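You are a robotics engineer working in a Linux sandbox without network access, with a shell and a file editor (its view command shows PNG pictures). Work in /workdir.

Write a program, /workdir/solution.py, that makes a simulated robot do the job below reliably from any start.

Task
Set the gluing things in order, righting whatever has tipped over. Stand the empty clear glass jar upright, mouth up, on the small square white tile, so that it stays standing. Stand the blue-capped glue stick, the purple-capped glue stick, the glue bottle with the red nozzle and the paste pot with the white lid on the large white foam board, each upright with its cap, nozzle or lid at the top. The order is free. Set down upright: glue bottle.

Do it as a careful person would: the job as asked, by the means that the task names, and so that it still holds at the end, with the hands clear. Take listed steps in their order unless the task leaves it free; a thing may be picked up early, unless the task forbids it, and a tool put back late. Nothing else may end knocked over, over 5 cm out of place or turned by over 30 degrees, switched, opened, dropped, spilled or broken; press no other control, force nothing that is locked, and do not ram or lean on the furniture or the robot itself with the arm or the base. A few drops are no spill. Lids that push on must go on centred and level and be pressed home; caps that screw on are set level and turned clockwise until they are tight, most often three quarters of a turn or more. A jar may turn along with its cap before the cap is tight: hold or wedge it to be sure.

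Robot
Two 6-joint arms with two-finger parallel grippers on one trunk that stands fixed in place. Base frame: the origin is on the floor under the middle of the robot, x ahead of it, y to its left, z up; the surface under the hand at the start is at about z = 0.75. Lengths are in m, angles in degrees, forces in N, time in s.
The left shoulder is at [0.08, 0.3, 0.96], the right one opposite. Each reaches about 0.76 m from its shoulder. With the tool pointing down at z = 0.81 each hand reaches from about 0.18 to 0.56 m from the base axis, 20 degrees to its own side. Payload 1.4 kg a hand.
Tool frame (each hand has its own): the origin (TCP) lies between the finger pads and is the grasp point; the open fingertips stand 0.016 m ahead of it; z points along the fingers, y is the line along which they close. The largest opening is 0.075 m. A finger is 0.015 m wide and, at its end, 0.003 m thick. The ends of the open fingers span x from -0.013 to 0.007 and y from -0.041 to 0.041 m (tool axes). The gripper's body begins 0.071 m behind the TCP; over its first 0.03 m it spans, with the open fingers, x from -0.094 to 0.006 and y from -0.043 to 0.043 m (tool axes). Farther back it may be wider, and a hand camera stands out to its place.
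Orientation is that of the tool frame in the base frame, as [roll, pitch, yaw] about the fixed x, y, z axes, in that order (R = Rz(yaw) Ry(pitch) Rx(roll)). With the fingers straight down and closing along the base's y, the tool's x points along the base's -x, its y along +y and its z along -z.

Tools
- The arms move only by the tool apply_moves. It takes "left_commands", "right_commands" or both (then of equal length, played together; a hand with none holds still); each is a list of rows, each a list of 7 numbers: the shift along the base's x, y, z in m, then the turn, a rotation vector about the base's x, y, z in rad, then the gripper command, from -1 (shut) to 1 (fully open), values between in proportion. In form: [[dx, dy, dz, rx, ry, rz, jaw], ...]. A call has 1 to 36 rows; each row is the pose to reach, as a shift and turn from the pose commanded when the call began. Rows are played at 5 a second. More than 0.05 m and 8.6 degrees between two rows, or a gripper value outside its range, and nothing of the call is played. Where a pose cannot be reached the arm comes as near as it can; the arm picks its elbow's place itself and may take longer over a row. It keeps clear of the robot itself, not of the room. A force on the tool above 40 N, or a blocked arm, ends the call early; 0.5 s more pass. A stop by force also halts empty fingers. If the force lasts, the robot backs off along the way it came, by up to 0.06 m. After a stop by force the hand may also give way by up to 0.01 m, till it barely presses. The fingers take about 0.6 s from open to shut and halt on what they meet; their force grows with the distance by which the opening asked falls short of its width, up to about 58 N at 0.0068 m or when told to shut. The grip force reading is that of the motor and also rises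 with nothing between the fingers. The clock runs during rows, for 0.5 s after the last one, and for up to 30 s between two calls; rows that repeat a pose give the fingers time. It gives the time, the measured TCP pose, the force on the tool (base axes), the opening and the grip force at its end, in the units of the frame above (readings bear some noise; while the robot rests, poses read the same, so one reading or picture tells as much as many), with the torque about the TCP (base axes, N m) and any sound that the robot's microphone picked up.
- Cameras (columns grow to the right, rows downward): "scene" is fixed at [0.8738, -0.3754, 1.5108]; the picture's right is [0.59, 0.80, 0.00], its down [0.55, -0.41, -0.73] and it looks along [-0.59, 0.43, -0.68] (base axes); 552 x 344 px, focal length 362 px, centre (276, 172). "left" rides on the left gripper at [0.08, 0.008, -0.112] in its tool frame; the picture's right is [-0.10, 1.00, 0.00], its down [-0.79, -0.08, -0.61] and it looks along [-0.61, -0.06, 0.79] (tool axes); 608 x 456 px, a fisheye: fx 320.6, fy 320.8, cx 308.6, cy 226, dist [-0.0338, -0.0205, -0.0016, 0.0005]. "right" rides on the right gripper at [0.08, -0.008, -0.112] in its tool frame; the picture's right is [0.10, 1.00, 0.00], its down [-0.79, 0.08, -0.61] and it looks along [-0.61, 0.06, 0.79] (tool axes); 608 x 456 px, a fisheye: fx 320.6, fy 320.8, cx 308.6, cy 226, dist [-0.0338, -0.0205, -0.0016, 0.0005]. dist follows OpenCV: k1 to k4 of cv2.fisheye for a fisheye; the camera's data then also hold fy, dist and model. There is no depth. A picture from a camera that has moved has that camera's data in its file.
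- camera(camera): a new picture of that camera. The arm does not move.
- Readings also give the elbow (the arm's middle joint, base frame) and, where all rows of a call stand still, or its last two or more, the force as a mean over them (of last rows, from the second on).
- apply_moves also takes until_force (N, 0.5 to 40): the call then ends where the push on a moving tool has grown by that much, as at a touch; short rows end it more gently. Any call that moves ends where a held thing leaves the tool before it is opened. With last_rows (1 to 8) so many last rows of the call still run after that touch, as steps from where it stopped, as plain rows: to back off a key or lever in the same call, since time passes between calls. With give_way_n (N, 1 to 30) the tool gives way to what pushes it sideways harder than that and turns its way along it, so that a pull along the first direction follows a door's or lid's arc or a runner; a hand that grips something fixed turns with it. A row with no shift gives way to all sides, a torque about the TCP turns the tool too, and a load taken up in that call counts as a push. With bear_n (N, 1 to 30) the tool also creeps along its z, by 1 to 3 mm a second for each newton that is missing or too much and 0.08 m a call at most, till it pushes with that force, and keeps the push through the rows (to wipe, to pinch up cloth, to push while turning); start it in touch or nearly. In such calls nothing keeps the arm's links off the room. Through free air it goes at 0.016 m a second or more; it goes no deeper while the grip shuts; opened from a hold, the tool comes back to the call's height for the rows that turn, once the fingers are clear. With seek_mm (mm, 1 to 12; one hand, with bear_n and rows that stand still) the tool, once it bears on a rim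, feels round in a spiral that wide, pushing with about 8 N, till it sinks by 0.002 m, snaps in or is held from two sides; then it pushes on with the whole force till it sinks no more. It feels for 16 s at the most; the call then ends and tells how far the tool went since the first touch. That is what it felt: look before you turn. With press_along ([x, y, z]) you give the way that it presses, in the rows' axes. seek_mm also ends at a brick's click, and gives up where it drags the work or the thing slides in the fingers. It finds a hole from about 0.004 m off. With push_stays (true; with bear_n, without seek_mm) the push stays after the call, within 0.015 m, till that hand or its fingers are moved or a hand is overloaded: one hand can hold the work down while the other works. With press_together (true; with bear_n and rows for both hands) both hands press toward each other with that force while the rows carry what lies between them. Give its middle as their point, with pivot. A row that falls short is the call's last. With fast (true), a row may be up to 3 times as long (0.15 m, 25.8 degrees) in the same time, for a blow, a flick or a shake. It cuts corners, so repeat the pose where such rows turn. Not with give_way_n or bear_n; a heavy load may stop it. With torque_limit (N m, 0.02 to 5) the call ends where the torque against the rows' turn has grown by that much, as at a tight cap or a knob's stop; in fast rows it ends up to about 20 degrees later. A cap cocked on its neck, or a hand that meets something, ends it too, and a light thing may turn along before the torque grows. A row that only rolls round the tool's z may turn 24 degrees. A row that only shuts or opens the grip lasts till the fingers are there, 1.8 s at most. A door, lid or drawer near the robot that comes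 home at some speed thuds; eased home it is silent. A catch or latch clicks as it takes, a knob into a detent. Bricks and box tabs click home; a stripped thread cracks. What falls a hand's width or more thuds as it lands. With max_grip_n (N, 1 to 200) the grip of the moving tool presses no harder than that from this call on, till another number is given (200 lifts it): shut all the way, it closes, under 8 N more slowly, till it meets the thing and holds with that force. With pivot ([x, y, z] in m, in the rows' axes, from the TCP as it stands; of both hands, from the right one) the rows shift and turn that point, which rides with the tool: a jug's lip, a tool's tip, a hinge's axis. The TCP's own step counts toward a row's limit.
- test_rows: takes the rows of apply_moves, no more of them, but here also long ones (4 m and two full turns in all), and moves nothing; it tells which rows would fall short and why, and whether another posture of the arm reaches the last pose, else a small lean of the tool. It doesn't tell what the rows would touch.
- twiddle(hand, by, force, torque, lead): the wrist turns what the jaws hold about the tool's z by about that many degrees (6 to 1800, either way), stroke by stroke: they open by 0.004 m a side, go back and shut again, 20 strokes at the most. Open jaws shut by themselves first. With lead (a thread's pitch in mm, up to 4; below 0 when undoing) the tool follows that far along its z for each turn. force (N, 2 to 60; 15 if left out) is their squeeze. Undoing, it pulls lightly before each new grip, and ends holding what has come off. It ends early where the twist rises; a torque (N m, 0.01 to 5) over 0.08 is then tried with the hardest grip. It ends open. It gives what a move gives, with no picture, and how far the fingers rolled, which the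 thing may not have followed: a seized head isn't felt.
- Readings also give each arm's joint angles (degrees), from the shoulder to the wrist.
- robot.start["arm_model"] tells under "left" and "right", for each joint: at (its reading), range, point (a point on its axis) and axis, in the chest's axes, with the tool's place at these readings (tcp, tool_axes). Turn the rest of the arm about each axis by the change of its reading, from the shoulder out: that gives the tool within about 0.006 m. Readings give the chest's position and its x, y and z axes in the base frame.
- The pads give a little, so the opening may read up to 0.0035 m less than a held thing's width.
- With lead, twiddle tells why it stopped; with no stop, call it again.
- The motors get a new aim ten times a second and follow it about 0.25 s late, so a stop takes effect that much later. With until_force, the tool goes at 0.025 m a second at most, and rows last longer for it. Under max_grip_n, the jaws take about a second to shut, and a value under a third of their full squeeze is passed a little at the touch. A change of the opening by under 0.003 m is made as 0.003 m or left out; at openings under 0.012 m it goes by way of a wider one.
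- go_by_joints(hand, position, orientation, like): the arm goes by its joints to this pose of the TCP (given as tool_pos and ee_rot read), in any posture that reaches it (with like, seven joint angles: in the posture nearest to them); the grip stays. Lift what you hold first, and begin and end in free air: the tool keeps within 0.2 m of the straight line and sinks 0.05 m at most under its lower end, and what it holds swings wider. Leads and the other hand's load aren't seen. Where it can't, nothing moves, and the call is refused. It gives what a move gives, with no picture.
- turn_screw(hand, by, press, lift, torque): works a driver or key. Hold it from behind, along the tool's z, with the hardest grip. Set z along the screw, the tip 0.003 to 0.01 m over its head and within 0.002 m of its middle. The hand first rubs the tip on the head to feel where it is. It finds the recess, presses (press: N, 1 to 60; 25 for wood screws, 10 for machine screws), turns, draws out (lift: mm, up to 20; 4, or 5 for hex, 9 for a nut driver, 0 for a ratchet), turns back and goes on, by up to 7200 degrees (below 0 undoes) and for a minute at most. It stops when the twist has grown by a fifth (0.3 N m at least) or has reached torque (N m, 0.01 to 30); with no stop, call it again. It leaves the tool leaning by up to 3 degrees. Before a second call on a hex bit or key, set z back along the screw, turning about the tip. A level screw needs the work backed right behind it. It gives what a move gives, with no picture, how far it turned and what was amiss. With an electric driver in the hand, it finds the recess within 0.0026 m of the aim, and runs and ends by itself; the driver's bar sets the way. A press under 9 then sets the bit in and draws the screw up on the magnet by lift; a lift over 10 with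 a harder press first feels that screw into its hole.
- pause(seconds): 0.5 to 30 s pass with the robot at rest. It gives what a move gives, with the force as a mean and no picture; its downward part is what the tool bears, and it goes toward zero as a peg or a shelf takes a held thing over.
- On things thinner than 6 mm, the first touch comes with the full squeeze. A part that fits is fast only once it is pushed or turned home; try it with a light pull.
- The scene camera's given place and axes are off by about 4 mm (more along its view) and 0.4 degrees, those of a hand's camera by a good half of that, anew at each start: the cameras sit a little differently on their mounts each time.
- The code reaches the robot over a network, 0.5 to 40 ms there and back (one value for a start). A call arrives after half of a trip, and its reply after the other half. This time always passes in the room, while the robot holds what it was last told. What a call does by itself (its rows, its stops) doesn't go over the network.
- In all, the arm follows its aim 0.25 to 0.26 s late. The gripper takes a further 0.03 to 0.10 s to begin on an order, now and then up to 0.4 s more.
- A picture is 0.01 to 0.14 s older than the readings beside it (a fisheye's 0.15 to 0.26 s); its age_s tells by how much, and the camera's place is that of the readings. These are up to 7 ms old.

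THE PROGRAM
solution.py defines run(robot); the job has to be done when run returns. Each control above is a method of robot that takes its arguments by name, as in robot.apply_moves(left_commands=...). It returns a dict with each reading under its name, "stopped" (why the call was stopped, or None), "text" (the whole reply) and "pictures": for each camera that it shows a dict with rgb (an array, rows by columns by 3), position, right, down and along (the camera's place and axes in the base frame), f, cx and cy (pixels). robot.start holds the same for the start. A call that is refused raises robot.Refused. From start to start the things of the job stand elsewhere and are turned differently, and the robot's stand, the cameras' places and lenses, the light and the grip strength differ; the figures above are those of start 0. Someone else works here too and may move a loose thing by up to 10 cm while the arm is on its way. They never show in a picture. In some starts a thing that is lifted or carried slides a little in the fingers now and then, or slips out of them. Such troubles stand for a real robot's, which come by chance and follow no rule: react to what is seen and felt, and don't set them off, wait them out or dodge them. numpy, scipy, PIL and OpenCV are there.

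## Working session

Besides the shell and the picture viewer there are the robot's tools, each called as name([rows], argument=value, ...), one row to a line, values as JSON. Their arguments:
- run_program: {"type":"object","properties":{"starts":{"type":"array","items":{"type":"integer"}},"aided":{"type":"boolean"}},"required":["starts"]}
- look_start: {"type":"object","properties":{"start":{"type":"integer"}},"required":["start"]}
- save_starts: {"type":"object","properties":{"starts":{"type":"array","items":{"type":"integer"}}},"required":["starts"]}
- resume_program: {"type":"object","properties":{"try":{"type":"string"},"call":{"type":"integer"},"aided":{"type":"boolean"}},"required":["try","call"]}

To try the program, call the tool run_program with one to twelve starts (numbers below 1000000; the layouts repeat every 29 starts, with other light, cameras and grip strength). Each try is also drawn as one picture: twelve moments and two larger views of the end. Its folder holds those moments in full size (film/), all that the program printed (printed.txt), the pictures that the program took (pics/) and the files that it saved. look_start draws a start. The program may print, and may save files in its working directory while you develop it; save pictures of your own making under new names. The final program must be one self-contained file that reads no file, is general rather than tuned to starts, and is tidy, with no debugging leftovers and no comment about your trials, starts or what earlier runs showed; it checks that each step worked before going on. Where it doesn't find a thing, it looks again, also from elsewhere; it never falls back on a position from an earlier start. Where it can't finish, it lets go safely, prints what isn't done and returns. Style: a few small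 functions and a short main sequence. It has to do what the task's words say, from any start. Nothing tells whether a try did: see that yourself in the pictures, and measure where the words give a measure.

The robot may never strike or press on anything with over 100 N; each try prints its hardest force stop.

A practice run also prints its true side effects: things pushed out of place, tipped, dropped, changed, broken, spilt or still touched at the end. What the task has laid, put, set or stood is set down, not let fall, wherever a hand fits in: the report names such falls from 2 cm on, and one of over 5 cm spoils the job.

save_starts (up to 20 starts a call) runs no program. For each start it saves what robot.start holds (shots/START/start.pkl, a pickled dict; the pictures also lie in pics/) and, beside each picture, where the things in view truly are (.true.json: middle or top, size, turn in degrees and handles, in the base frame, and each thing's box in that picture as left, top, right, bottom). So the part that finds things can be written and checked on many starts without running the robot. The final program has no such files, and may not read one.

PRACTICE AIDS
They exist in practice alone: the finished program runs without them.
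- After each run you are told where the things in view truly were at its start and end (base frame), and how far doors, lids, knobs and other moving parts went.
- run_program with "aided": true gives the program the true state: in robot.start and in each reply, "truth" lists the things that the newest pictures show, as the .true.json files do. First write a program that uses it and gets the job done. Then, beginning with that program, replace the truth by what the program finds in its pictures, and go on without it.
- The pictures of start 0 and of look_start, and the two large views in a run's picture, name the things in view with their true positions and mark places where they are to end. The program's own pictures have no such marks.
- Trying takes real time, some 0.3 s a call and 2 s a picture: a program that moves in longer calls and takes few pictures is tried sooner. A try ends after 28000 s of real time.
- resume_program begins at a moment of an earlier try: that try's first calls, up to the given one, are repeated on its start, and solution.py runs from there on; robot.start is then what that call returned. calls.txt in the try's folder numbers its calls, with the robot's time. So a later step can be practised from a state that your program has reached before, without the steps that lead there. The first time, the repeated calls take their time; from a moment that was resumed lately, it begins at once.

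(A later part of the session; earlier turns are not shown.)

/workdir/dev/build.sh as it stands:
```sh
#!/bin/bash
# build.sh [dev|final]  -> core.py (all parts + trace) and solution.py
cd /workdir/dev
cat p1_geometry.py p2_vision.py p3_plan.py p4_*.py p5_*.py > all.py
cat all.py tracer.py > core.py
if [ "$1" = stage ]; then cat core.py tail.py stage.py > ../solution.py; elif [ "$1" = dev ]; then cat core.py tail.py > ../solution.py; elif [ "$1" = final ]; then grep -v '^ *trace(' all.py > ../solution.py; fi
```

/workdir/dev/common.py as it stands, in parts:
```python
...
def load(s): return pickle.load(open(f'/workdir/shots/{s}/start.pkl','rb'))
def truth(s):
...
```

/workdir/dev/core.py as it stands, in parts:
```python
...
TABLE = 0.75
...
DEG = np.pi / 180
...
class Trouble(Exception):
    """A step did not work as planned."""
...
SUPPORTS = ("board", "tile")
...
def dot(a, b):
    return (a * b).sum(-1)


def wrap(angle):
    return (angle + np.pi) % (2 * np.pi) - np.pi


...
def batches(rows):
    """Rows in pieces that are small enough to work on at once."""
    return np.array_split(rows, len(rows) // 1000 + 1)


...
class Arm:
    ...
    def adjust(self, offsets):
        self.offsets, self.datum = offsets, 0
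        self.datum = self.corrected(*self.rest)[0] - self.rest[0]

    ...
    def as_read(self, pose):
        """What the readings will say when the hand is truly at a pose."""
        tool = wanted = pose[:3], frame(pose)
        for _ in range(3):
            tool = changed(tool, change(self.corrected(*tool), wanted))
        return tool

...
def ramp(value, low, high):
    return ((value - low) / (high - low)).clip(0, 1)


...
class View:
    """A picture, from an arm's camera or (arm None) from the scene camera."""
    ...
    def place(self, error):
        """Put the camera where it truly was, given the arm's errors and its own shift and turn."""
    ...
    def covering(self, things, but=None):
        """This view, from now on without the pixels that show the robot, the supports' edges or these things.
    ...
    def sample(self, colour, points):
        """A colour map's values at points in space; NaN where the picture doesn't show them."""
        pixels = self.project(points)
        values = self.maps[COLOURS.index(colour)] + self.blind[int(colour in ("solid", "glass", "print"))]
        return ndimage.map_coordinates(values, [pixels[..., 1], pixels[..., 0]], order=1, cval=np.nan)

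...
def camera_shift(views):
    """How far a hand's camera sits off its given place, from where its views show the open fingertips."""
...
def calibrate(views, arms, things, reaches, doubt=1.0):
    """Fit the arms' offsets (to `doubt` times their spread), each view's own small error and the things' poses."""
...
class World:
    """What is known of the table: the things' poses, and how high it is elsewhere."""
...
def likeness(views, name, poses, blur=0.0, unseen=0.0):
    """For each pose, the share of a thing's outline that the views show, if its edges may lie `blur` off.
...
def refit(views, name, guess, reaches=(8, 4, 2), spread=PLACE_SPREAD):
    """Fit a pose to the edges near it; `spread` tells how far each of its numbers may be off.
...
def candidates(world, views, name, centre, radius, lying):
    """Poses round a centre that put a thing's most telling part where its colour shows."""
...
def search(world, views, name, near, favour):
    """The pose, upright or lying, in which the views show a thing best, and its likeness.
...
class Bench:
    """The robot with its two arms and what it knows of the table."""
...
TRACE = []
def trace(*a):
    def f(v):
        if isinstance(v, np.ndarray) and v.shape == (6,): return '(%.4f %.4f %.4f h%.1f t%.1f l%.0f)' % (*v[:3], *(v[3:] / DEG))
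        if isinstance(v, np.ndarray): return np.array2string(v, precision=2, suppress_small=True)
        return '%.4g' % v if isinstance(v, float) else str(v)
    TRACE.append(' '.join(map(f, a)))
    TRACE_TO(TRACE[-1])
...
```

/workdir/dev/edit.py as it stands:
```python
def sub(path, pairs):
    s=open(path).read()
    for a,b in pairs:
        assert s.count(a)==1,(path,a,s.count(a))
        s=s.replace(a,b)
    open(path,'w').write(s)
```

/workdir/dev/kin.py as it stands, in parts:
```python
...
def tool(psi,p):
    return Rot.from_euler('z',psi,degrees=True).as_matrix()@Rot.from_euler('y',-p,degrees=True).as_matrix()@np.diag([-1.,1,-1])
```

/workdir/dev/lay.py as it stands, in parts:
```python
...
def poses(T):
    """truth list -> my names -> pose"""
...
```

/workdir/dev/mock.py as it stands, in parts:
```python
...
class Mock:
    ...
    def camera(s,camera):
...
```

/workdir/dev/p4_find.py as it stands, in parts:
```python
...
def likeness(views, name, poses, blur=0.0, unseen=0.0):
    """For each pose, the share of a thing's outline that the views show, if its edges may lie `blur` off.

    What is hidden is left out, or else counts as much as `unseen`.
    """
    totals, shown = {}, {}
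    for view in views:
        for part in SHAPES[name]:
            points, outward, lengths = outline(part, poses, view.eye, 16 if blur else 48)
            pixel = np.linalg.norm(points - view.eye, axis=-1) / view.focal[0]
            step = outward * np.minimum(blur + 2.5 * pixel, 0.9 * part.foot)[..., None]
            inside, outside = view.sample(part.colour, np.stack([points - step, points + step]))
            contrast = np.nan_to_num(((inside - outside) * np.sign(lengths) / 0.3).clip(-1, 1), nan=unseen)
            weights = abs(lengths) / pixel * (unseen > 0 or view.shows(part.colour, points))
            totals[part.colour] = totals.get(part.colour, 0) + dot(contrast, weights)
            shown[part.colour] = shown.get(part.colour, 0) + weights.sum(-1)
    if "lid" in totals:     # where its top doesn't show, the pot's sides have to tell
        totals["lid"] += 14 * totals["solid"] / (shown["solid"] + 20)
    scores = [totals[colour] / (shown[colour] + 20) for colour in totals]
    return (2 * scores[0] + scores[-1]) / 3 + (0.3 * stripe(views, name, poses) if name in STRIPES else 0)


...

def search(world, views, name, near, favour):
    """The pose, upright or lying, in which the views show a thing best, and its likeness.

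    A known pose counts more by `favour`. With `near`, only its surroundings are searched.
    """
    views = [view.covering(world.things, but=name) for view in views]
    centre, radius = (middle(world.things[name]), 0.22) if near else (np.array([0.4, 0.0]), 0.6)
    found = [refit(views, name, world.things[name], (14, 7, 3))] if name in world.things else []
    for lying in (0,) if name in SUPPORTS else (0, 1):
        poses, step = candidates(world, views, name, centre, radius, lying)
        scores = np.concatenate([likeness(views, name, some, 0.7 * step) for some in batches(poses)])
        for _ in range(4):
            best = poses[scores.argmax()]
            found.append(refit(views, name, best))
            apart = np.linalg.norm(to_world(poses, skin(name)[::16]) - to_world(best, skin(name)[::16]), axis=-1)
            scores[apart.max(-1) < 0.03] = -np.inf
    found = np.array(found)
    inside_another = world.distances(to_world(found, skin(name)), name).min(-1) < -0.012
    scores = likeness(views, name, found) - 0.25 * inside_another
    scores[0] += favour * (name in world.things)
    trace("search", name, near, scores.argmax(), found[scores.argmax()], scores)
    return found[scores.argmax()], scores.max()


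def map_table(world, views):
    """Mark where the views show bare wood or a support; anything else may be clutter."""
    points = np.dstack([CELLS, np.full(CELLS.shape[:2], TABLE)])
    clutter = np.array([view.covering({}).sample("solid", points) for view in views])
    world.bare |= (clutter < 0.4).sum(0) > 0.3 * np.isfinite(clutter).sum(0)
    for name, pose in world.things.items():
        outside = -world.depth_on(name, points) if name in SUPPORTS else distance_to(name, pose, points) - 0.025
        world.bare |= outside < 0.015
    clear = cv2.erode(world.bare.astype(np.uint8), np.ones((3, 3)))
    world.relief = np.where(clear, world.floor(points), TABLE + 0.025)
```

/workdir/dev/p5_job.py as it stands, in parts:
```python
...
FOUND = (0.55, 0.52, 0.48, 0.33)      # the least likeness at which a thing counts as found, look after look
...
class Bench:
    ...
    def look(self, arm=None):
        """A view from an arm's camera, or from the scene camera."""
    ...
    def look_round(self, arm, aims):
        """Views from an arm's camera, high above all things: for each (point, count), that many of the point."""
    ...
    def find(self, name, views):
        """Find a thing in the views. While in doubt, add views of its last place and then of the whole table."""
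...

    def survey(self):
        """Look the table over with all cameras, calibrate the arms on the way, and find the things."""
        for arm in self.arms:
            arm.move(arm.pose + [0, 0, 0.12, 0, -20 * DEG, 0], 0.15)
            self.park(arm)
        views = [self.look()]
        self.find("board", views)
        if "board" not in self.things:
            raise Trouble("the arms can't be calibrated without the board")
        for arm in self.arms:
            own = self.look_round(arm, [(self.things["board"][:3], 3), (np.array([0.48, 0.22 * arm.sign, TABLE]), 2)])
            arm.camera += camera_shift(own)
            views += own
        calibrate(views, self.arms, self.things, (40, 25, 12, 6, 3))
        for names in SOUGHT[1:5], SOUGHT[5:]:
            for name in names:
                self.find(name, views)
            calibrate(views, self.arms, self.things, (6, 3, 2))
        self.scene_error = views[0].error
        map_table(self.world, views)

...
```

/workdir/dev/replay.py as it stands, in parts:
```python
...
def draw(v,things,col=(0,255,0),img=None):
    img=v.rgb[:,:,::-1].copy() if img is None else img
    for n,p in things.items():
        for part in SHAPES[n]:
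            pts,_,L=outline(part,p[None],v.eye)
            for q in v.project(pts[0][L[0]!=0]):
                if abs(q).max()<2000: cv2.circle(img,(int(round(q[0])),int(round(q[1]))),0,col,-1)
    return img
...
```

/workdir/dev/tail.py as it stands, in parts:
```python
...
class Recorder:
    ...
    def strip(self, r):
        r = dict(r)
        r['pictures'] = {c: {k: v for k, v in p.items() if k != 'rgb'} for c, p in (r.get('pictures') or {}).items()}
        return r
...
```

```bash
cd /workdir/dev && ./build.sh
cat > bare.py <<'E'
"""views from the pics of a run without log.pkl"""
from replay import *
class FakeRobot:
    def __init__(s,start): s.start=start
def bare(run,start,count=11):
    st=load(start); b=Bench(FakeRobot(st)); mounts={}
    for a in b.arms:
        p=st['pictures'][a.side]; C=Rotation.from_matrix(np.array([p[k] for k in('right','down','along')]).T).as_matrix()
        mounts[a.side]=(a.tool[1].T@C,a.camera.copy())
        a.tool=a.as_read(np.array([0.28,0.56*a.sign,1.02,0.5*a.sign,155*DEG,0]))
    fs=sorted(glob.glob('/workdir/runs/%s/pics/*.png'%run),key=lambda f:int(os.path.basename(f).split('_')[0]))[3:3+count]
    views=[]
    for f in fs:
        p=json.load(open(f[:-3]+'json')); p['rgb']=cv2.imread(f)[:,:,::-1].copy(); cam=f[:-4].split('_')[-1]
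        arm={'left':b.arms[0],'right':b.arms[1]}.get(cam)
        if arm:
            C=Rotation.from_matrix(np.array([p[k] for k in('right','down','along')]).T).as_matrix()
            A=C@mounts[cam][0].T; arm.tool=(np.array(p['position'])-A@mounts[cam][1],A)
        v=View(p,arm,b.arms); v.rgb=p['rgb']; views.append(v)
    return b,views
if __name__=='__main__':
    b,views=bare('025_start72',72,1)
    pose,score=search(b.world,views,'board',False,0.15)
    T=poses(truth(72)); v=views[0]
    print(T['board'],likeness([v],'board',refit([v],'board',T['board'])[None]))
    img=draw(v,{'board':pose},(0,0,255)); img=draw(v,{'board':T['board']},img=img)
    w=np.dstack([(v.maps[3].astype(float)*255).clip(0,255)]*3).astype(np.uint8)
    cv2.imwrite('/workdir/view/s72b.png',cv2.resize(np.vstack([img,w]),None,fx=1.6,fy=1.6))
E
python bare.py
```

```text
search board False 1 (0.2148 -0.3822 0.7500 h-0.2 t-0.0 l-0) [0.64 0.72 0.64 0.59]
[ 0.38  -0.104  0.75   0.     0.     0.   ] [0.86499206]
```

View /workdir/view/s72b.png

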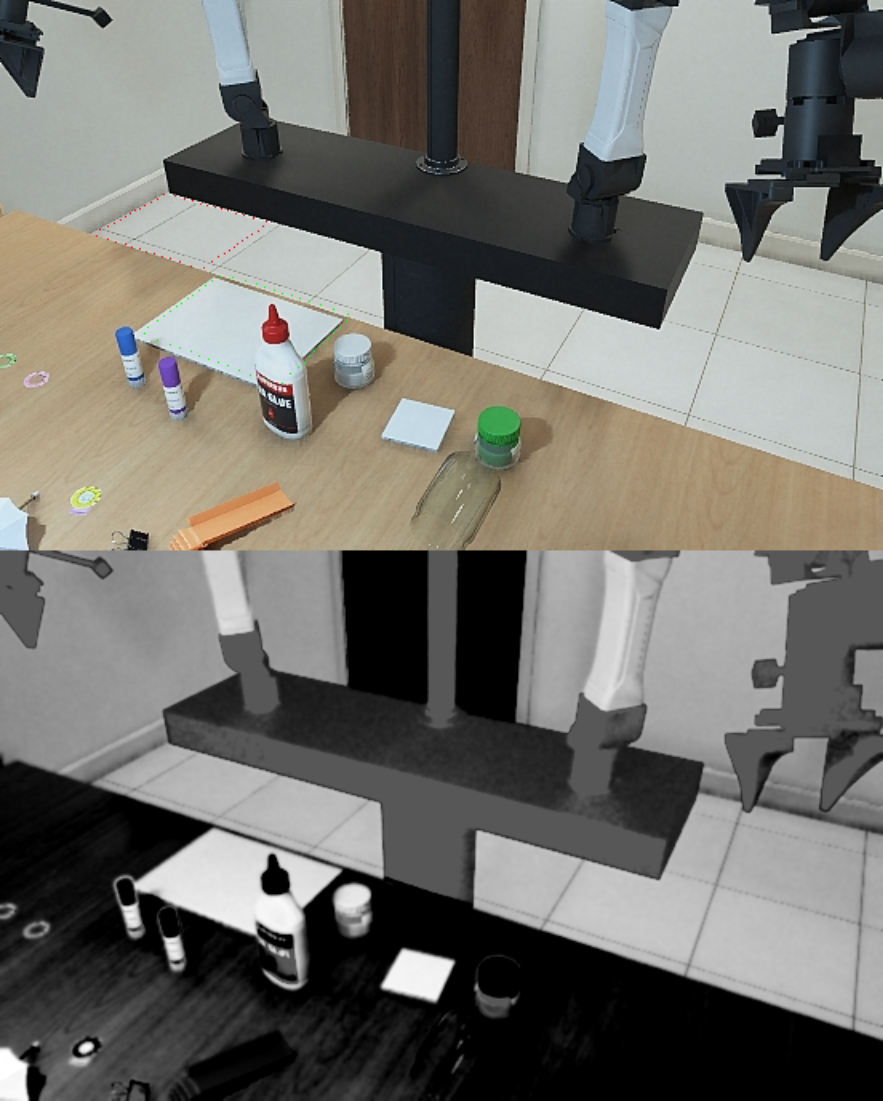

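save_starts(starts=[1000,1001,1002,1003,1004,1005,1006,1007,1008,1009,1010,1011,1012,1013,1014,1015,1016,1017,1018,1019])

```text
shots/1000: start.pkl, pics/000_scene.true.json, pics/000_right.true.json, pics/000_left.true.json
shots/1001: start.pkl, pics/000_scene.true.json, pics/000_right.true.json, pics/000_left.true.json
shots/1002: start.pkl, pics/000_scene.true.json, pics/000_right.true.json, pics/000_left.true.json
shots/1003: start.pkl, pics/000_scene.true.json, pics/000_right.true.json, pics/000_left.true.json
shots/1004: start.pkl, pics/000_scene.true.json, pics/000_right.true.json, pics/000_left.true.json
shots/1005: start.pkl, pics/000_scene.true.json, pics/000_right.true.json, pics/000_left.true.json
shots/1006: start.pkl, pics/000_scene.true.json, pics/000_right.true.json, pics/000_left.true.json
shots/1007: start.pkl, pics/000_scene.true.json, pics/000_right.true.json, pics/000_left.true.json
shots/1008: start.pkl, pics/000_scene.true.json, pics/000_right.true.json, pics/000_left.true.json
shots/1009: start.pkl, pics/000_scene.true.json, pics/000_right.true.json, pics/000_left.true.json
shots/1010: start.pkl, pics/000_scene.true.json, pics/000_right.true.json, pics/000_left.true.json
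shots/1011: start.pkl, pics/000_scene.true.json, pics/000_right.true.json, pics/000_left.true.json
shots/1012: start.pkl, pics/000_scene.true.json, pics/000_right.true.json, pics/000_left.true.json
shots/1013: start.pkl, pics/000_scene.true.json, pics/000_right.true.json, pics/000_left.true.json
shots/1014: start.pkl, pics/000_scene.true.json, pics/000_right.true.json, pics/000_left.true.json
shots/1015: start.pkl, pics/000_scene.true.json, pics/000_right.true.json, pics/000_left.true.json
shots/1016: start.pkl, pics/000_scene.true.json, pics/000_right.true.json, pics/000_left.true.json
shots/1017: start.pkl, pics/000_scene.true.json, pics/000_right.true.json, pics/000_left.true.json
shots/1018: start.pkl, pics/000_scene.true.json, pics/000_right.true.json, pics/000_left.true.json
shots/1019: start.pkl, pics/000_scene.true.json, pics/000_right.true.json, pics/000_left.true.json
```

save_starts(starts=[1020,1021,1022,1023,1024,1025,1026,1027,1028,1029,1030,1031,1032,1033,1034,1035,1036,1037,1038,1039])

```text
shots/1020: start.pkl, pics/000_scene.true.json, pics/000_right.true.json, pics/000_left.true.json
shots/1021: start.pkl, pics/000_scene.true.json, pics/000_right.true.json, pics/000_left.true.json
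shots/1022: start.pkl, pics/000_scene.true.json, pics/000_right.true.json, pics/000_left.true.json
shots/1023: start.pkl, pics/000_scene.true.json, pics/000_right.true.json, pics/000_left.true.json
shots/1024: start.pkl, pics/000_scene.true.json, pics/000_right.true.json, pics/000_left.true.json
shots/1025: start.pkl, pics/000_scene.true.json, pics/000_right.true.json, pics/000_left.true.json
shots/1026: start.pkl, pics/000_scene.true.json, pics/000_right.true.json, pics/000_left.true.json
shots/1027: start.pkl, pics/000_scene.true.json, pics/000_right.true.json, pics/000_left.true.json
shots/1028: start.pkl, pics/000_scene.true.json, pics/000_right.true.json, pics/000_left.true.json
shots/1029: start.pkl, pics/000_scene.true.json, pics/000_right.true.json, pics/000_left.true.json
shots/1030: start.pkl, pics/000_scene.true.json, pics/000_right.true.json, pics/000_left.true.json
shots/1031: start.pkl, pics/000_scene.true.json, pics/000_right.true.json, pics/000_left.true.json
shots/1032: start.pkl, pics/000_scene.true.json, pics/000_right.true.json, pics/000_left.true.json
shots/1033: start.pkl, pics/000_scene.true.json, pics/000_right.true.json, pics/000_left.true.json
shots/1034: start.pkl, pics/000_scene.true.json, pics/000_right.true.json, pics/000_left.true.json
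shots/1035: start.pkl, pics/000_scene.true.json, pics/000_right.true.json, pics/000_left.true.json
shots/1036: start.pkl, pics/000_scene.true.json, pics/000_right.true.json, pics/000_left.true.json
shots/1037: start.pkl, pics/000_scene.true.json, pics/000_right.true.json, pics/000_left.true.json
shots/1038: start.pkl, pics/000_scene.true.json, pics/000_right.true.json, pics/000_left.true.json
shots/1039: start.pkl, pics/000_scene.true.json, pics/000_right.true.json, pics/000_left.true.json
```

save_starts(starts=[1040,1041,1042,1043,1044,1045,1046,1047,1048,1049,1050,1051,1052,1053,1054,1055,1056,1057,1058,1059])

```text
shots/1040: start.pkl, pics/000_scene.true.json, pics/000_right.true.json, pics/000_left.true.json
shots/1041: start.pkl, pics/000_scene.true.json, pics/000_right.true.json, pics/000_left.true.json
shots/1042: start.pkl, pics/000_scene.true.json, pics/000_right.true.json, pics/000_left.true.json
shots/1043: start.pkl, pics/000_scene.true.json, pics/000_right.true.json, pics/000_left.true.json
shots/1044: start.pkl, pics/000_scene.true.json, pics/000_right.true.json, pics/000_left.true.json
shots/1045: start.pkl, pics/000_scene.true.json, pics/000_right.true.json, pics/000_left.true.json
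shots/1046: start.pkl, pics/000_scene.true.json, pics/000_right.true.json, pics/000_left.true.json
shots/1047: start.pkl, pics/000_scene.true.json, pics/000_right.true.json, pics/000_left.true.json
shots/1048: start.pkl, pics/000_scene.true.json, pics/000_right.true.json, pics/000_left.true.json
shots/1049: start.pkl, pics/000_scene.true.json, pics/000_right.true.json, pics/000_left.true.json
shots/1050: start.pkl, pics/000_scene.true.json, pics/000_right.true.json, pics/000_left.true.json
shots/1051: start.pkl, pics/000_scene.true.json, pics/000_right.true.json, pics/000_left.true.json
shots/1052: start.pkl, pics/000_scene.true.json, pics/000_right.true.json, pics/000_left.true.json
shots/1053: start.pkl, pics/000_scene.true.json, pics/000_right.true.json, pics/000_left.true.json
shots/1054: start.pkl, pics/000_scene.true.json, pics/000_right.true.json, pics/000_left.true.json
shots/1055: start.pkl, pics/000_scene.true.json, pics/000_right.true.json, pics/000_left.true.json
shots/1056: start.pkl, pics/000_scene.true.json, pics/000_right.true.json, pics/000_left.true.json
shots/1057: start.pkl, pics/000_scene.true.json, pics/000_right.true.json, pics/000_left.true.json
shots/1058: start.pkl, pics/000_scene.true.json, pics/000_right.true.json, pics/000_left.true.json
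shots/1059: start.pkl, pics/000_scene.true.json, pics/000_right.true.json, pics/000_left.true.json
```

save_starts(starts=[1060,1061,1062,1063,1064,1065,1066,1067,1068,1069,1070,1071,1072,1073,1074,1075,1076,1077,1078,1079])

```text
shots/1060: start.pkl, pics/000_scene.true.json, pics/000_right.true.json, pics/000_left.true.json
shots/1061: start.pkl, pics/000_scene.true.json, pics/000_right.true.json, pics/000_left.true.json
shots/1062: start.pkl, pics/000_scene.true.json, pics/000_right.true.json, pics/000_left.true.json
shots/1063: start.pkl, pics/000_scene.true.json, pics/000_right.true.json, pics/000_left.true.json
shots/1064: start.pkl, pics/000_scene.true.json, pics/000_right.true.json, pics/000_left.true.json
shots/1065: start.pkl, pics/000_scene.true.json, pics/000_right.true.json, pics/000_left.true.json
shots/1066: start.pkl, pics/000_scene.true.json, pics/000_right.true.json, pics/000_left.true.json
shots/1067: start.pkl, pics/000_scene.true.json, pics/000_right.true.json, pics/000_left.true.json
shots/1068: start.pkl, pics/000_scene.true.json, pics/000_right.true.json, pics/000_left.true.json
shots/1069: start.pkl, pics/000_scene.true.json, pics/000_right.true.json, pics/000_left.true.json
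shots/1070: start.pkl, pics/000_scene.true.json, pics/000_right.true.json, pics/000_left.true.json
shots/1071: start.pkl, pics/000_scene.true.json, pics/000_right.true.json, pics/000_left.true.json
shots/1072: start.pkl, pics/000_scene.true.json, pics/000_right.true.json, pics/000_left.true.json
shots/1073: start.pkl, pics/000_scene.true.json, pics/000_right.true.json, pics/000_left.true.json
shots/1074: start.pkl, pics/000_scene.true.json, pics/000_right.true.json, pics/000_left.true.json
shots/1075: start.pkl, pics/000_scene.true.json, pics/000_right.true.json, pics/000_left.true.json
shots/1076: start.pkl, pics/000_scene.true.json, pics/000_right.true.json, pics/000_left.true.json
shots/1077: start.pkl, pics/000_scene.true.json, pics/000_right.true.json, pics/000_left.true.json
shots/1078: start.pkl, pics/000_scene.true.json, pics/000_right.true.json, pics/000_left.true.json
shots/1079: start.pkl, pics/000_scene.true.json, pics/000_right.true.json, pics/000_left.true.json
```

```bash
cd /workdir/dev && cat > tboard.py <<'E'
"""board search in the scene picture alone: saved starts and parked pictures of runs"""
from bare import *
core.TRACE_TO=lambda s:None
def one(tag,b,v,T):
    pose,score=search(b.world,[v],'board',False,0.15)
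    sc=np.array([float(x) for x in core.TRACE[-1].split('[')[-1].strip(']').split()])
    err=np.linalg.norm(pose[:2]-T[:2]); ang=abs(wrap(2*(pose[3]-T[3]))/2)/DEG
    good=refit([v],'board',T); tl=likeness([v],'board',good[None])[0]
    if err>0.02 or ang>6 or score<0.62: print(tag,'err %.0f ang %.1f score %.2f true %.2f'%(err*1e3,ang,score,tl),sc,np.round(pose[:2],2),flush=True)
    return err,score
R=[]
if sys.argv[1]=='shots':
    for s in sorted(map(int,os.listdir('/workdir/shots'))):
        st=load(s); b=Bench(FakeRobot(st)); v=View(st['pictures']['scene'],None,b.arms)
        R.append(one(s,b,v,poses(truth(s%29))['board']))
else:
    for r in sorted(os.listdir('/workdir/runs')):
        if r<'011' : continue
        n=int(r.split('start')[1]); 
        try: b,views=bare(r,n%29,1)
        except Exception as e: print(r,'skip',e); continue
        R.append(one(r,b,views[0],poses(truth(n%29))['board']))
R=np.array(R); print(len(R),'bad',(R[:,0]>0.02).sum(),'score pct',np.percentile(R[:,1],[0,5,50]).round(2))
E
(python tboard.py shots > /tmp/a.txt 2>&1 & python tboard.py runs > /tmp/b.txt 2>&1; wait); cat /tmp/a.txt /tmp/b.txt | cut -c1-150
```

```text
12 err 442 ang 87.0 score 0.57 true 0.93 [0.53 0.55 0.57 0.56] [0.25 0.2 ]
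28 err 50 ang 89.5 score 0.82 true 0.76 [0.82 0.82 0.76 0.76] [ 0.4 -0.2]
72 err 459 ang 0.1 score 0.66 true 0.87 [0.64 0.66 0.66 0.65] [0.22 0.32]
1011 err 451 ang 13.1 score 0.85 true 0.83 [0.83 0.85 0.83 0.83] [0.18 0.24]
1021 err 642 ang 1.1 score 0.70 true 0.75 [0.68 0.7  0.23 0.7 ] [0.2  0.42]
1033 err 23 ang 0.7 score 0.77 true 0.77 [0.55 0.54 0.77 0.58] [ 0.37 -0.28]
1040 err 454 ang 15.0 score 0.82 true 0.80 [0.8  0.81 0.82 0.27] [0.19 0.25]
121 bad 7 score pct [0.57 0.73 0.9 ]
025_start72 err 324 ang 0.2 score 0.72 true 0.86 [0.64 0.72 0.64 0.59] [ 0.21 -0.38]
92 bad 1 score pct [0.72 0.8  0.93]
```

```bash
cd /workdir/dev && PYTHONPATH=. python - <<'E'
from edit import sub
sub('p4_find.py',[("""            inside, outside = view.sample(part.colour, np.stack([points - step, points + step]))
""","""            inside, outside = view.sample(part.colour, np.stack([points - step, points + step]))
            if name in SUPPORTS:    # it has to have the table's wood round it
                outside = np.maximum(outside, view.sample("solid", points + step))
""")])
E
./build.sh; (python tboard.py shots > /tmp/a.txt 2>&1 & python tboard.py runs > /tmp/b.txt 2>&1; wait); cat /tmp/a.txt /tmp/b.txt | cut -c1-150
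```

```text
1003 err 6 ang 0.3 score 0.57 true 0.57 [0.57 0.57 0.57 0.57] [ 0.43 -0.08]
1021 err 681 ang 1.1 score 0.66 true 0.62 [0.61 0.6  0.58 0.66] [0.2  0.46]
1033 err 23 ang 0.8 score 0.68 true 0.68 [0.26 0.68 0.66 0.68] [ 0.37 -0.28]
1042 err 863 ang 2.9 score 0.51 true 0.60 [0.24 0.45 0.51 0.33] [0.66 0.51]
1043 err 7 ang 0.3 score 0.58 true 0.58 [0.5  0.46 0.58 0.53] [ 0.42 -0.17]
1062 err 762 ang 0.4 score 0.65 true 0.74 [0.61 0.62 0.62 0.65] [0.19 0.48]
1072 err 3 ang 0.3 score 0.56 true 0.56 [0.56 0.17 0.35 0.44] [ 0.43 -0.16]
121 bad 4 score pct [0.51 0.66 0.87]
92 bad 0 score pct [0.62 0.71 0.87]
```

```bash
cd /workdir/dev && cat > vboard.py <<'E'
from bare import *
core.TRACE_TO=lambda s:None
rows=[]
for s in map(int,sys.argv[1:]):
    st=load(s); b=Bench(FakeRobot(st)); v=View(st['pictures']['scene'],None,b.arms); v.rgb=st['pictures']['scene']['rgb']
    pose,score=search(b.world,[v],'board',False,0.15); T=poses(truth(s%29))
    img=draw(v,{'board':pose},(0,0,255)); img=draw(v,{'board':T['board']},img=img)
    g=lambda k:np.dstack([(v.maps[k].astype(float)*255).clip(0,255)*(1-.5*v.robot)]*3).astype(np.uint8)
    rows.append(np.hstack([img,g(3),g(0)]))
cv2.imwrite('/workdir/view/vb.png',np.vstack(rows))
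E
python vboard.py 1021 1062 1042 1003
```

```text
(no output)
```

View /workdir/view/vb.png

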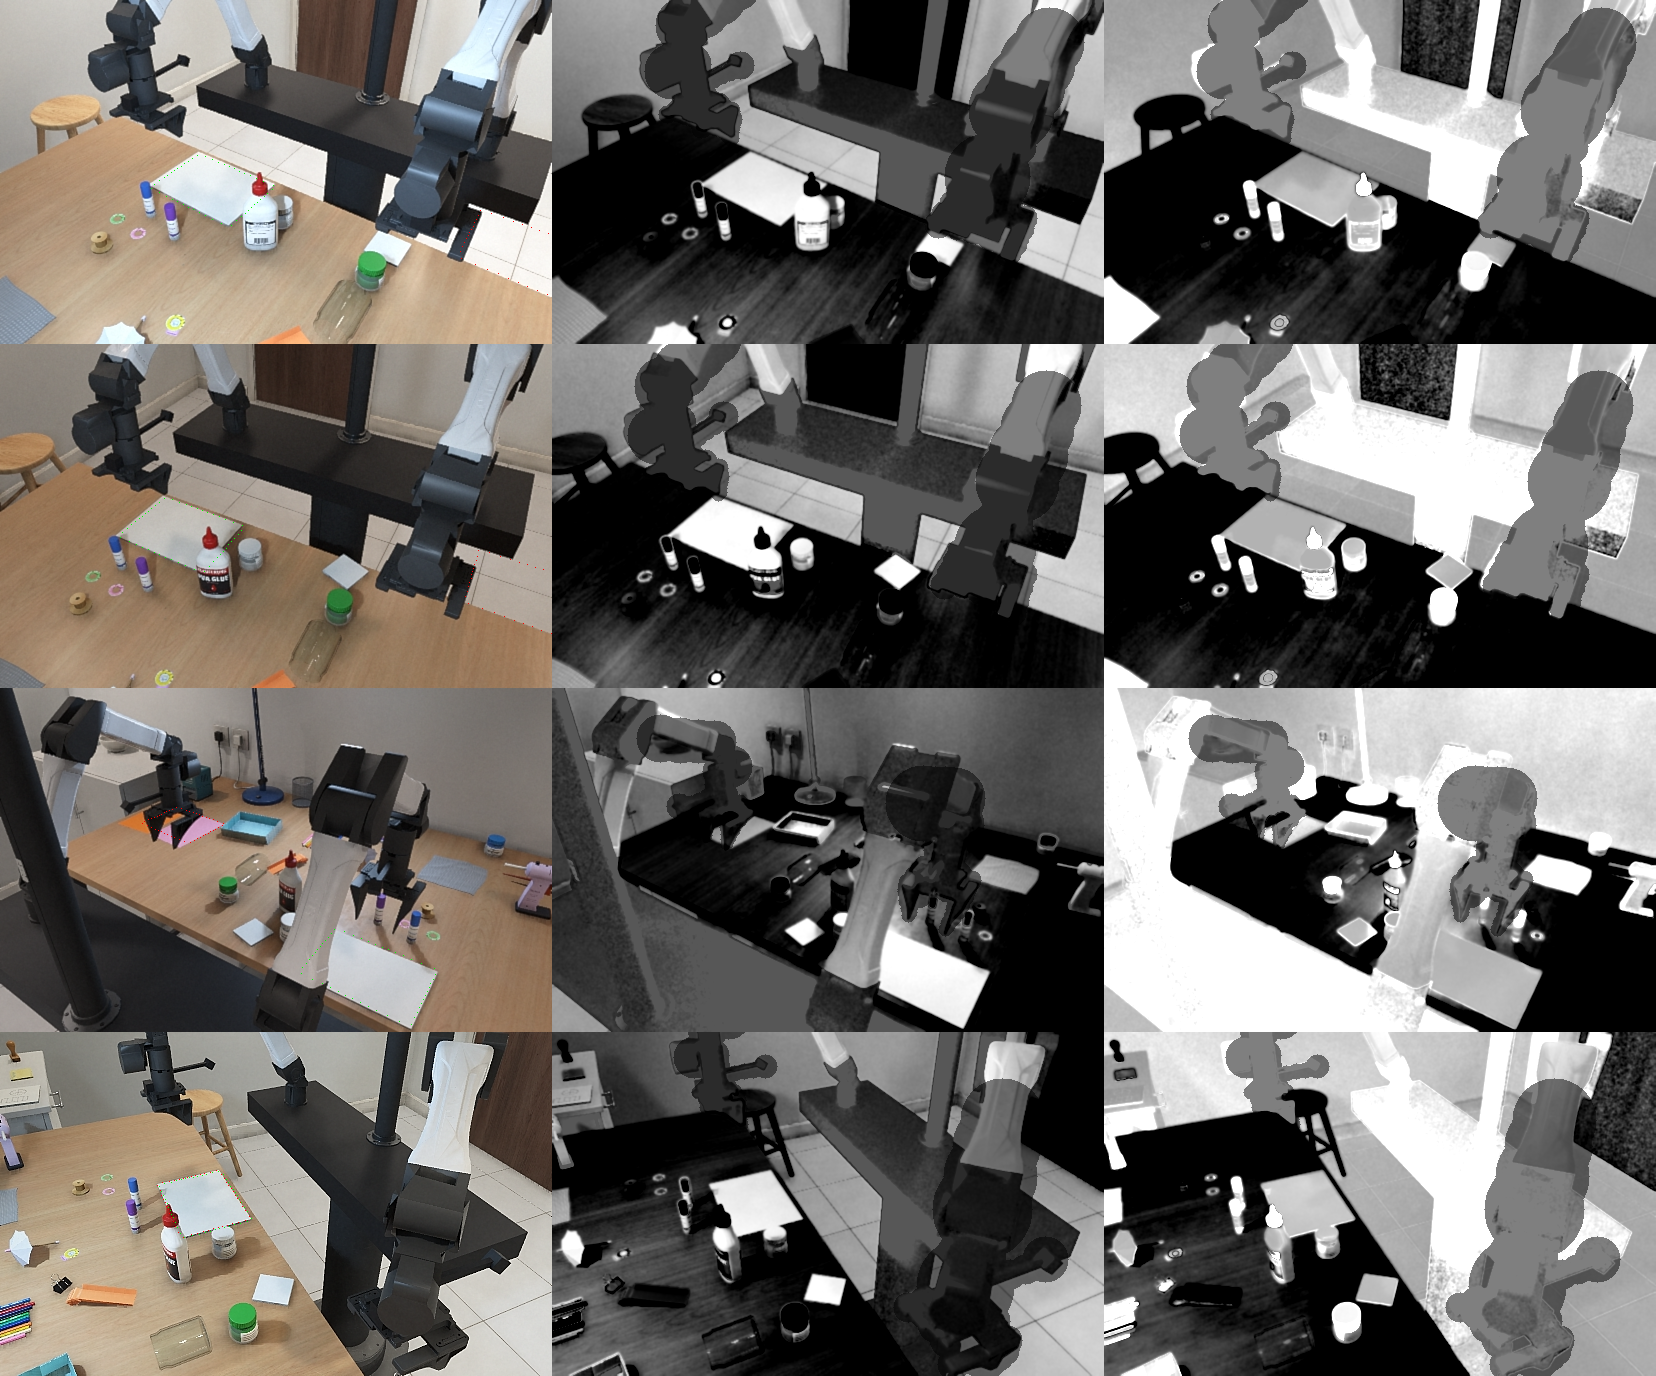

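```bash
cd /workdir/dev && PYTHONPATH=. python - <<'E'
from edit import sub
sub('p4_find.py',[("def search(world, views, name, near, favour):","def search(world, views, name, near=False, favour=0.0, unseen=0.0):"),
("likeness(views, name, some, 0.7 * step) for","likeness(views, name, some, 0.7 * step, unseen) for"),
("scores = likeness(views, name, found) - 0.25","scores = likeness(views, name, found, unseen=unseen) - 0.25"),
("def map_table(world, views):",'''def spot_board(views):
    """The board's pose in whichever single view shows the most of it."""
    return max((search(World(), [view], "board", unseen=0.2) for view in views), key=lambda found: found[1])[0]


def map_table(world, views):''')])
sub('p5_job.py',[('''    def survey(self):
''','''    def calibrate_on_board(self):
        """Views from all cameras, with the arms calibrated on the board.

        The scene camera proposes its place. If the hands don't see it there, their own views propose the next.
        """
        scene = self.look()
        scouts = [scene]
        for _ in range(4):
            things, views = {"board": spot_board(scouts)}, [scene]
            for arm in self.arms:
                own = self.look_round(arm, [(things["board"][:3], 3), (np.array([0.48, 0.22 * arm.sign, TABLE]), 2)])
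                arm.camera += camera_shift(own)
                views += own
            calibrate(views, self.arms, things, (40, 25, 12, 6, 3))
            scouts = views[1:]
            scores = [likeness(own, "board", things["board"][None])[0] for own in (scouts[:5], scouts[5:])]
            trace("board", things["board"], np.array(scores))
            if min(scores) > FOUND[0]:
                self.things.update(things)
                return views
            for arm in self.arms:
                arm.adjust(np.zeros(8))
            for view in views:
                view.place(np.zeros(6))
        raise Trouble("the board was not found")

    def survey(self):
'''),
('''        views = [self.look()]
        self.find("board", views)
        if "board" not in self.things:
            raise Trouble("the arms can't be calibrated without the board")
        for arm in self.arms:
            own = self.look_round(arm, [(self.things["board"][:3], 3), (np.array([0.48, 0.22 * arm.sign, TABLE]), 2)])
            arm.camera += camera_shift(own)
            views += own
        calibrate(views, self.arms, self.things, (40, 25, 12, 6, 3))
''','''        views = self.calibrate_on_board()
''')])
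E
./build.sh; sed -i "s/search(b.world,\[v\],'board',False,0.15)/search(b.world,[v],'board',unseen=0.2)/" tboard.py vboard.py; (python tboard.py shots > /tmp/a.txt 2>&1 & python tboard.py runs > /tmp/b.txt 2>&1; wait); cat /tmp/a.txt /tmp/b.txt | cut -c1-150
```

```text
21 err 9 ang 0.7 score 0.47 true 0.65 [0.47 0.47 0.47 0.47] [ 0.39 -0.03]
28 err 2 ang 0.1 score 0.59 true 0.71 [0.59 0.39 0.39 0.34] [ 0.43 -0.16]
1003 err 6 ang 0.3 score 0.57 true 0.57 [0.57 0.57 0.57 0.57] [ 0.43 -0.08]
1014 err 2 ang 0.5 score 0.62 true 0.72 [0.35 0.62 0.37 0.62] [ 0.43 -0.16]
1021 err 112 ang 52.9 score 0.18 true 0.62 [0.18 0.14 0.12 0.14] [ 0.45 -0.28]
1033 err 23 ang 0.8 score 0.62 true 0.68 [0.26 0.62 0.6  0.35] [ 0.37 -0.28]
1042 err 5 ang 0.0 score 0.60 true 0.60 [0.24 0.33 0.6  0.6 ] [ 0.38 -0.31]
1043 err 7 ang 0.3 score 0.58 true 0.58 [0.58 0.58 0.41 0.11] [ 0.42 -0.17]
1064 err 7 ang 0.1 score 0.58 true 0.88 [0.58 0.19 0.58 0.24] [ 0.32 -0.18]
1066 err 15 ang 0.1 score 0.54 true 0.76 [0.54 0.14 0.14 0.54] [ 0.39 -0.07]
1072 err 3 ang 0.4 score 0.56 true 0.56 [0.56 0.18 0.56 0.15] [ 0.43 -0.16]
121 bad 2 score pct [0.18 0.58 0.8 ]
92 bad 0 score pct [0.62 0.71 0.87]
```

```bash
cd /workdir/dev && cat > t12.py <<'E'
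from bare import *
core.TRACE_TO=lambda s:None
for s in map(int,sys.argv[1:]):
    st=load(s); b=Bench(FakeRobot(st)); v=View(st['pictures']['scene'],None,b.arms).covering({})
    T=poses(truth(s%29))['board']
    P,step=candidates(b.world,[v],'board',np.array([.4,0]),.6,0)
    sc=np.concatenate([likeness([v],'board',some,0.7*step,0.2) for some in batches(P)])
    dist=np.linalg.norm(P[:,:2]-T[:2],axis=1)+abs(wrap(2*(P[:,3]-T[3]))/2)*0.1
    k=np.argsort(dist)[:4]; print(s,'nearest',(dist[k]*1e3).round(),sc[k].round(2),'best',sc.max().round(2),P[sc.argmax()].round(2), 'true coarse',likeness([v],'board',T[None],.014,.2))
    for r in [(8,4,2),(14,7,3)]: print('  refit',refit([v],'board',P[sc.argmax()],r).round(3))
E
python t12.py 1021 1033 1066
```

```text
1021 nearest [ 4. 16. 20. 20.] [0.22 0.36 0.46 0.38] best 0.56 [ 0.46 -0.28  0.75  1.05  0.    0.  ] true coarse [0.26204223]
  refit [ 0.452 -0.282  0.75   0.924 -0.     0.   ]
  refit [ 0.454 -0.28   0.75   0.911 -0.     0.   ]
1033 nearest [ 1. 19. 20. 20.] [ 0.02  0.31  0.39 -0.11] best 0.64 [ 0.38 -0.18  0.75  2.88  0.    0.  ] true coarse [0.01539596]
  refit [ 0.374 -0.173  0.75   3.055 -0.    -0.   ]
  refit [ 0.369 -0.175  0.75   3.142 -0.     0.   ]
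1066 nearest [ 9. 11. 22. 22.] [0.4  0.41 0.08 0.5 ] best 0.55 [ 0.4  -0.06  0.75  2.88  0.    0.  ] true coarse [0.42806988]
  refit [ 0.395 -0.069  0.75   3.142  0.    -0.   ]
  refit [ 0.395 -0.069  0.75   3.142  0.    -0.   ]
```

```bash
cd /workdir/dev && PYTHONPATH=. python - <<'E'
from edit import sub
sub('p4_find.py',[("""            if name in SUPPORTS:    # it has to have the table's wood round it
                outside = np.maximum(outside, view.sample("solid", points + step))
            contrast = np.nan_to_num(((inside - outside) * np.sign(lengths) / 0.3).clip(-1, 1), nan=unseen)
""","""            contrast = ((inside - outside) * np.sign(lengths) / 0.3).clip(-1, 1)
            if name in SUPPORTS:    # its edges count only against the table's wood
                contrast = np.minimum(contrast, ramp(view.sample("solid", points + step), 0.8, 0.4))
"""),
("dot(contrast, weights)\n            shown[part","dot(np.nan_to_num(contrast, nan=unseen), weights)\n            shown[part")])
E
./build.sh; python t12.py 1021 1033 1066 | grep nearest; (python tboard.py shots > /tmp/a.txt 2>&1 & python tboard.py runs > /tmp/b.txt 2>&1; wait); cat /tmp/a.txt /tmp/b.txt | cut -c1-150
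```

```text
1021 nearest [ 4. 16. 20. 20.] [0.32 0.35 0.46 0.44] best 0.59 [ 0.4  -0.22  0.75  0.    0.    0.  ] true coarse [0.32386216]
1033 nearest [ 1. 19. 20. 20.] [ 0.19  0.24  0.34 -0.11] best 0.63 [ 0.38 -0.18  0.75  2.88  0.    0.  ] true coarse [0.18839711]
1066 nearest [ 9. 11. 22. 22.] [0.41 0.46 0.14 0.56] best 0.6 [ 0.68 -0.02  0.75  0.52  0.    0.  ] true coarse [0.45518831]
21 err 9 ang 0.8 score 0.52 true 0.74 [0.52 0.52 0.52 0.35] [ 0.39 -0.03]
1033 err 23 ang 0.8 score 0.65 true 0.72 [0.31 0.4  0.63 0.65] [ 0.37 -0.28]
1042 err 5 ang 0.0 score 0.60 true 0.60 [0.49 0.6  0.2  0.39] [ 0.38 -0.31]
1064 err 7 ang 0.1 score 0.58 true 0.88 [0.28 0.28 0.27 0.58] [ 0.32 -0.18]
1066 err 15 ang 0.0 score 0.58 true 0.81 [0.24 0.58 0.58 0.22] [ 0.39 -0.07]
1072 err 3 ang 0.3 score 0.61 true 0.61 [0.61 0.3  0.33 0.61] [ 0.43 -0.16]
121 bad 1 score pct [0.52 0.65 0.81]
92 bad 0 score pct [0.71 0.72 0.9 ]
```

```bash
cd /workdir/dev && cat > tboard2.py <<'E'
"""calibration on the board from the scene's guess and from the hands' guess"""
from bare import *
core.TRACE_TO=lambda s:None
for r in sys.argv[1:]:
    n=int(r.split('start')[1]); T=poses(truth(n%29))['board']; out=r
    for mode in 0,1:
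        b,views=bare(r,n if n==72 else n%29,11)
        g=spot_board(views[1:] if mode else views[:1]); things={'board':g}
        for a in b.arms: a.camera+=camera_shift([v for v in views if v.arm is a])
        calibrate(views,b.arms,things,(40,25,12,6,3)); P=things['board']
        sc=[likeness([v for v in views if v.arm is a],'board',P[None])[0] for a in b.arms]
        out+=' | guess %3.0f %4.1f fit %3.0f sc %.2f %.2f all %.2f'%(np.linalg.norm(g[:2]-T[:2])*1e3,wrap(2*(g[3]-T[3]))/2/DEG,np.linalg.norm(P[:2]-T[:2])*1e3,*sc,likeness(views[1:],'board',P[None])[0])
    print(out,flush=True)
E
L=$(ls ../runs | grep -E '^02[0-5]_' | grep -v '^022'); A=$(echo "$L" | awk 'NR%2'); B=$(echo "$L" | awk 'NR%2==0'); (timeout 560 python tboard2.py $A > /tmp/a.txt 2>&1 & timeout 560 python tboard2.py $B > /tmp/b.txt 2>&1; wait); cat /tmp/a.txt /tmp/b.txt | cut -c1-150
```

```text
020_start38 | guess  13 -0.1 fit   1 sc 0.80 0.97 all 0.91 | guess   9  0.2 fit   1 sc 0.80 0.97 all 0.91
020_start40 | guess   3 -0.2 fit   2 sc 0.90 0.93 all 0.92 | guess  19 -2.6 fit   2 sc 0.90 0.93 all 0.92
021_start42 | guess  15 -0.2 fit   3 sc 0.93 0.96 all 0.95 | guess   3 -3.3 fit   3 sc 0.93 0.96 all 0.95
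021_start44 | guess   6  0.2 fit   1 sc 0.93 0.95 all 0.95 | guess  20 -3.6 fit   1 sc 0.93 0.95 all 0.95
021_start46 | guess  16 -0.1 fit   2 sc 0.95 0.92 all 0.94 | guess  16 -0.1 fit   2 sc 0.95 0.92 all 0.94
021_start48 | guess   3 -0.3 fit   1 sc 0.91 0.94 all 0.93 | guess   3  2.3 fit   1 sc 0.91 0.94 all 0.93
023_start50 | guess   6 -0.2 fit   1 sc 0.91 0.94 all 0.93 | guess  41  2.8 fit   1 sc 0.91 0.94 all 0.93
023_start52 | guess   1 -0.0 fit   1 sc 0.97 0.93 all 0.95 | guess  19  1.4 fit   1 sc 0.97 0.93 all 0.95
023_start54 | guess   2  0.1 fit   2 sc 0.87 0.94 all 0.92 | guess   2 -2.7 fit   2 sc 0.87 0.94 all 0.92
023_start56 | guess  16  0.4 fit   5 sc 0.93 0.93 all 0.93 | guess  26 -2.4 fit   5 sc 0.93 0.93 all 0.93
024_start50 | guess   6 -0.3 fit   1 sc 0.92 0.94 all 0.93 | guess  41  3.1 fit   1 sc 0.92 0.94 all 0.93
024_start57 | guess   9  0.6 fit   2 sc 0.90 0.93 all 0.92 | guess  13 -0.3 fit   2 sc 0.90 0.93 all 0.92
024_start59 | guess   8 -0.4 fit   2 sc 0.87 0.94 all 0.92 | guess   3  2.8 fit   2 sc 0.87 0.94 all 0.92
024_start61 | guess  11 -0.1 fit   1 sc 0.88 0.94 all 0.93 | guess  17 -2.4 fit   1 sc 0.88 0.94 all 0.93
025_start63 | guess   1 -0.0 fit   2 sc 0.89 0.93 all 0.92 | guess  16  2.6 fit   2 sc 0.89 0.93 all 0.92
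025_start65 | guess  17  0.0 fit   1 sc 0.89 0.95 all 0.93 | guess  10  1.4 fit   1 sc 0.89 0.95 all 0.93
025_start68 | guess  19  0.5 fit   2 sc 0.96 0.96 all 0.96 | guess   9 -1.0 fit   2 sc 0.96 0.96 all 0.96
025_start75 | guess   6 -2.5 fit   2 sc 0.89 0.94 all 0.92 | guess  13 -0.6 fit   2 sc 0.89 0.94 all 0.92
020_start39 | guess   8  0.0 fit   2 sc 0.94 0.96 all 0.95 | guess  14 -1.4 fit   2 sc 0.94 0.96 all 0.95
020_start41 | guess   8  0.8 fit   1 sc 0.89 0.93 all 0.92 | guess  18  2.0 fit   1 sc 0.89 0.93 all 0.92
021_start43 | guess   2  0.1 fit   2 sc 0.98 0.93 all 0.95 | guess  17  3.9 fit   2 sc 0.98 0.93 all 0.95
021_start45 | guess   9  0.5 fit   3 sc 0.92 0.94 all 0.94 | guess  14 -1.3 fit   3 sc 0.92 0.94 all 0.94
021_start47 | guess  17  0.5 fit   1 sc 0.91 0.96 all 0.94 | guess  21  0.7 fit   1 sc 0.91 0.96 all 0.94
021_start49 | guess   5 -0.2 fit   2 sc 0.88 0.93 all 0.91 | guess  23  3.7 fit   2 sc 0.88 0.93 all 0.91
023_start51 | guess   9  0.2 fit   0 sc 0.96 0.92 all 0.94 | guess  12 -0.3 fit   0 sc 0.96 0.92 all 0.94
023_start53 | guess   6  0.0 fit   1 sc 0.89 0.94 all 0.93 | guess  20  1.5 fit   1 sc 0.89 0.94 all 0.93
023_start55 | guess  10 -0.6 fit   1 sc 0.96 0.94 all 0.95 | guess  10 -0.6 fit   1 sc 0.96 0.94 all 0.95
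023_start57 | guess   9  0.6 fit   2 sc 0.90 0.93 all 0.92 | guess  14 -0.3 fit   2 sc 0.90 0.93 all 0.92
024_start52 | guess   1 -0.1 fit   1 sc 0.97 0.92 all 0.95 | guess  21  1.0 fit   1 sc 0.97 0.92 all 0.95
024_start58 | guess   7  0.0 fit   2 sc 0.91 0.95 all 0.94 | guess   5  1.9 fit   2 sc 0.91 0.95 all 0.94
024_start60 | guess   4 -0.2 fit   2 sc 0.87 0.91 all 0.90 | guess  10 -1.0 fit   2 sc 0.87 0.91 all 0.90
024_start62 | guess   8 -0.2 fit   2 sc 0.89 0.93 all 0.92 | guess   9 -2.7 fit   2 sc 0.89 0.93 all 0.92
025_start64 | guess   4  0.1 fit   3 sc 0.92 0.96 all 0.95 | guess   4 -1.2 fit   3 sc 0.92 0.96 all 0.95
025_start66 | guess   5 -0.2 fit   3 sc 0.87 0.97 all 0.94 | guess   9 -1.7 fit   3 sc 0.87 0.97 all 0.94
025_start72 | guess  16 -0.5 fit   1 sc 0.98 0.86 all 0.92 | guess  12  4.4 fit   1 sc 0.98 0.86 all 0.92
025_start79 | guess   4  0.3 fit   1 sc 0.94 0.94 all 0.94 | guess   7 -3.7 fit   1 sc 0.94 0.94 all 0.94
```

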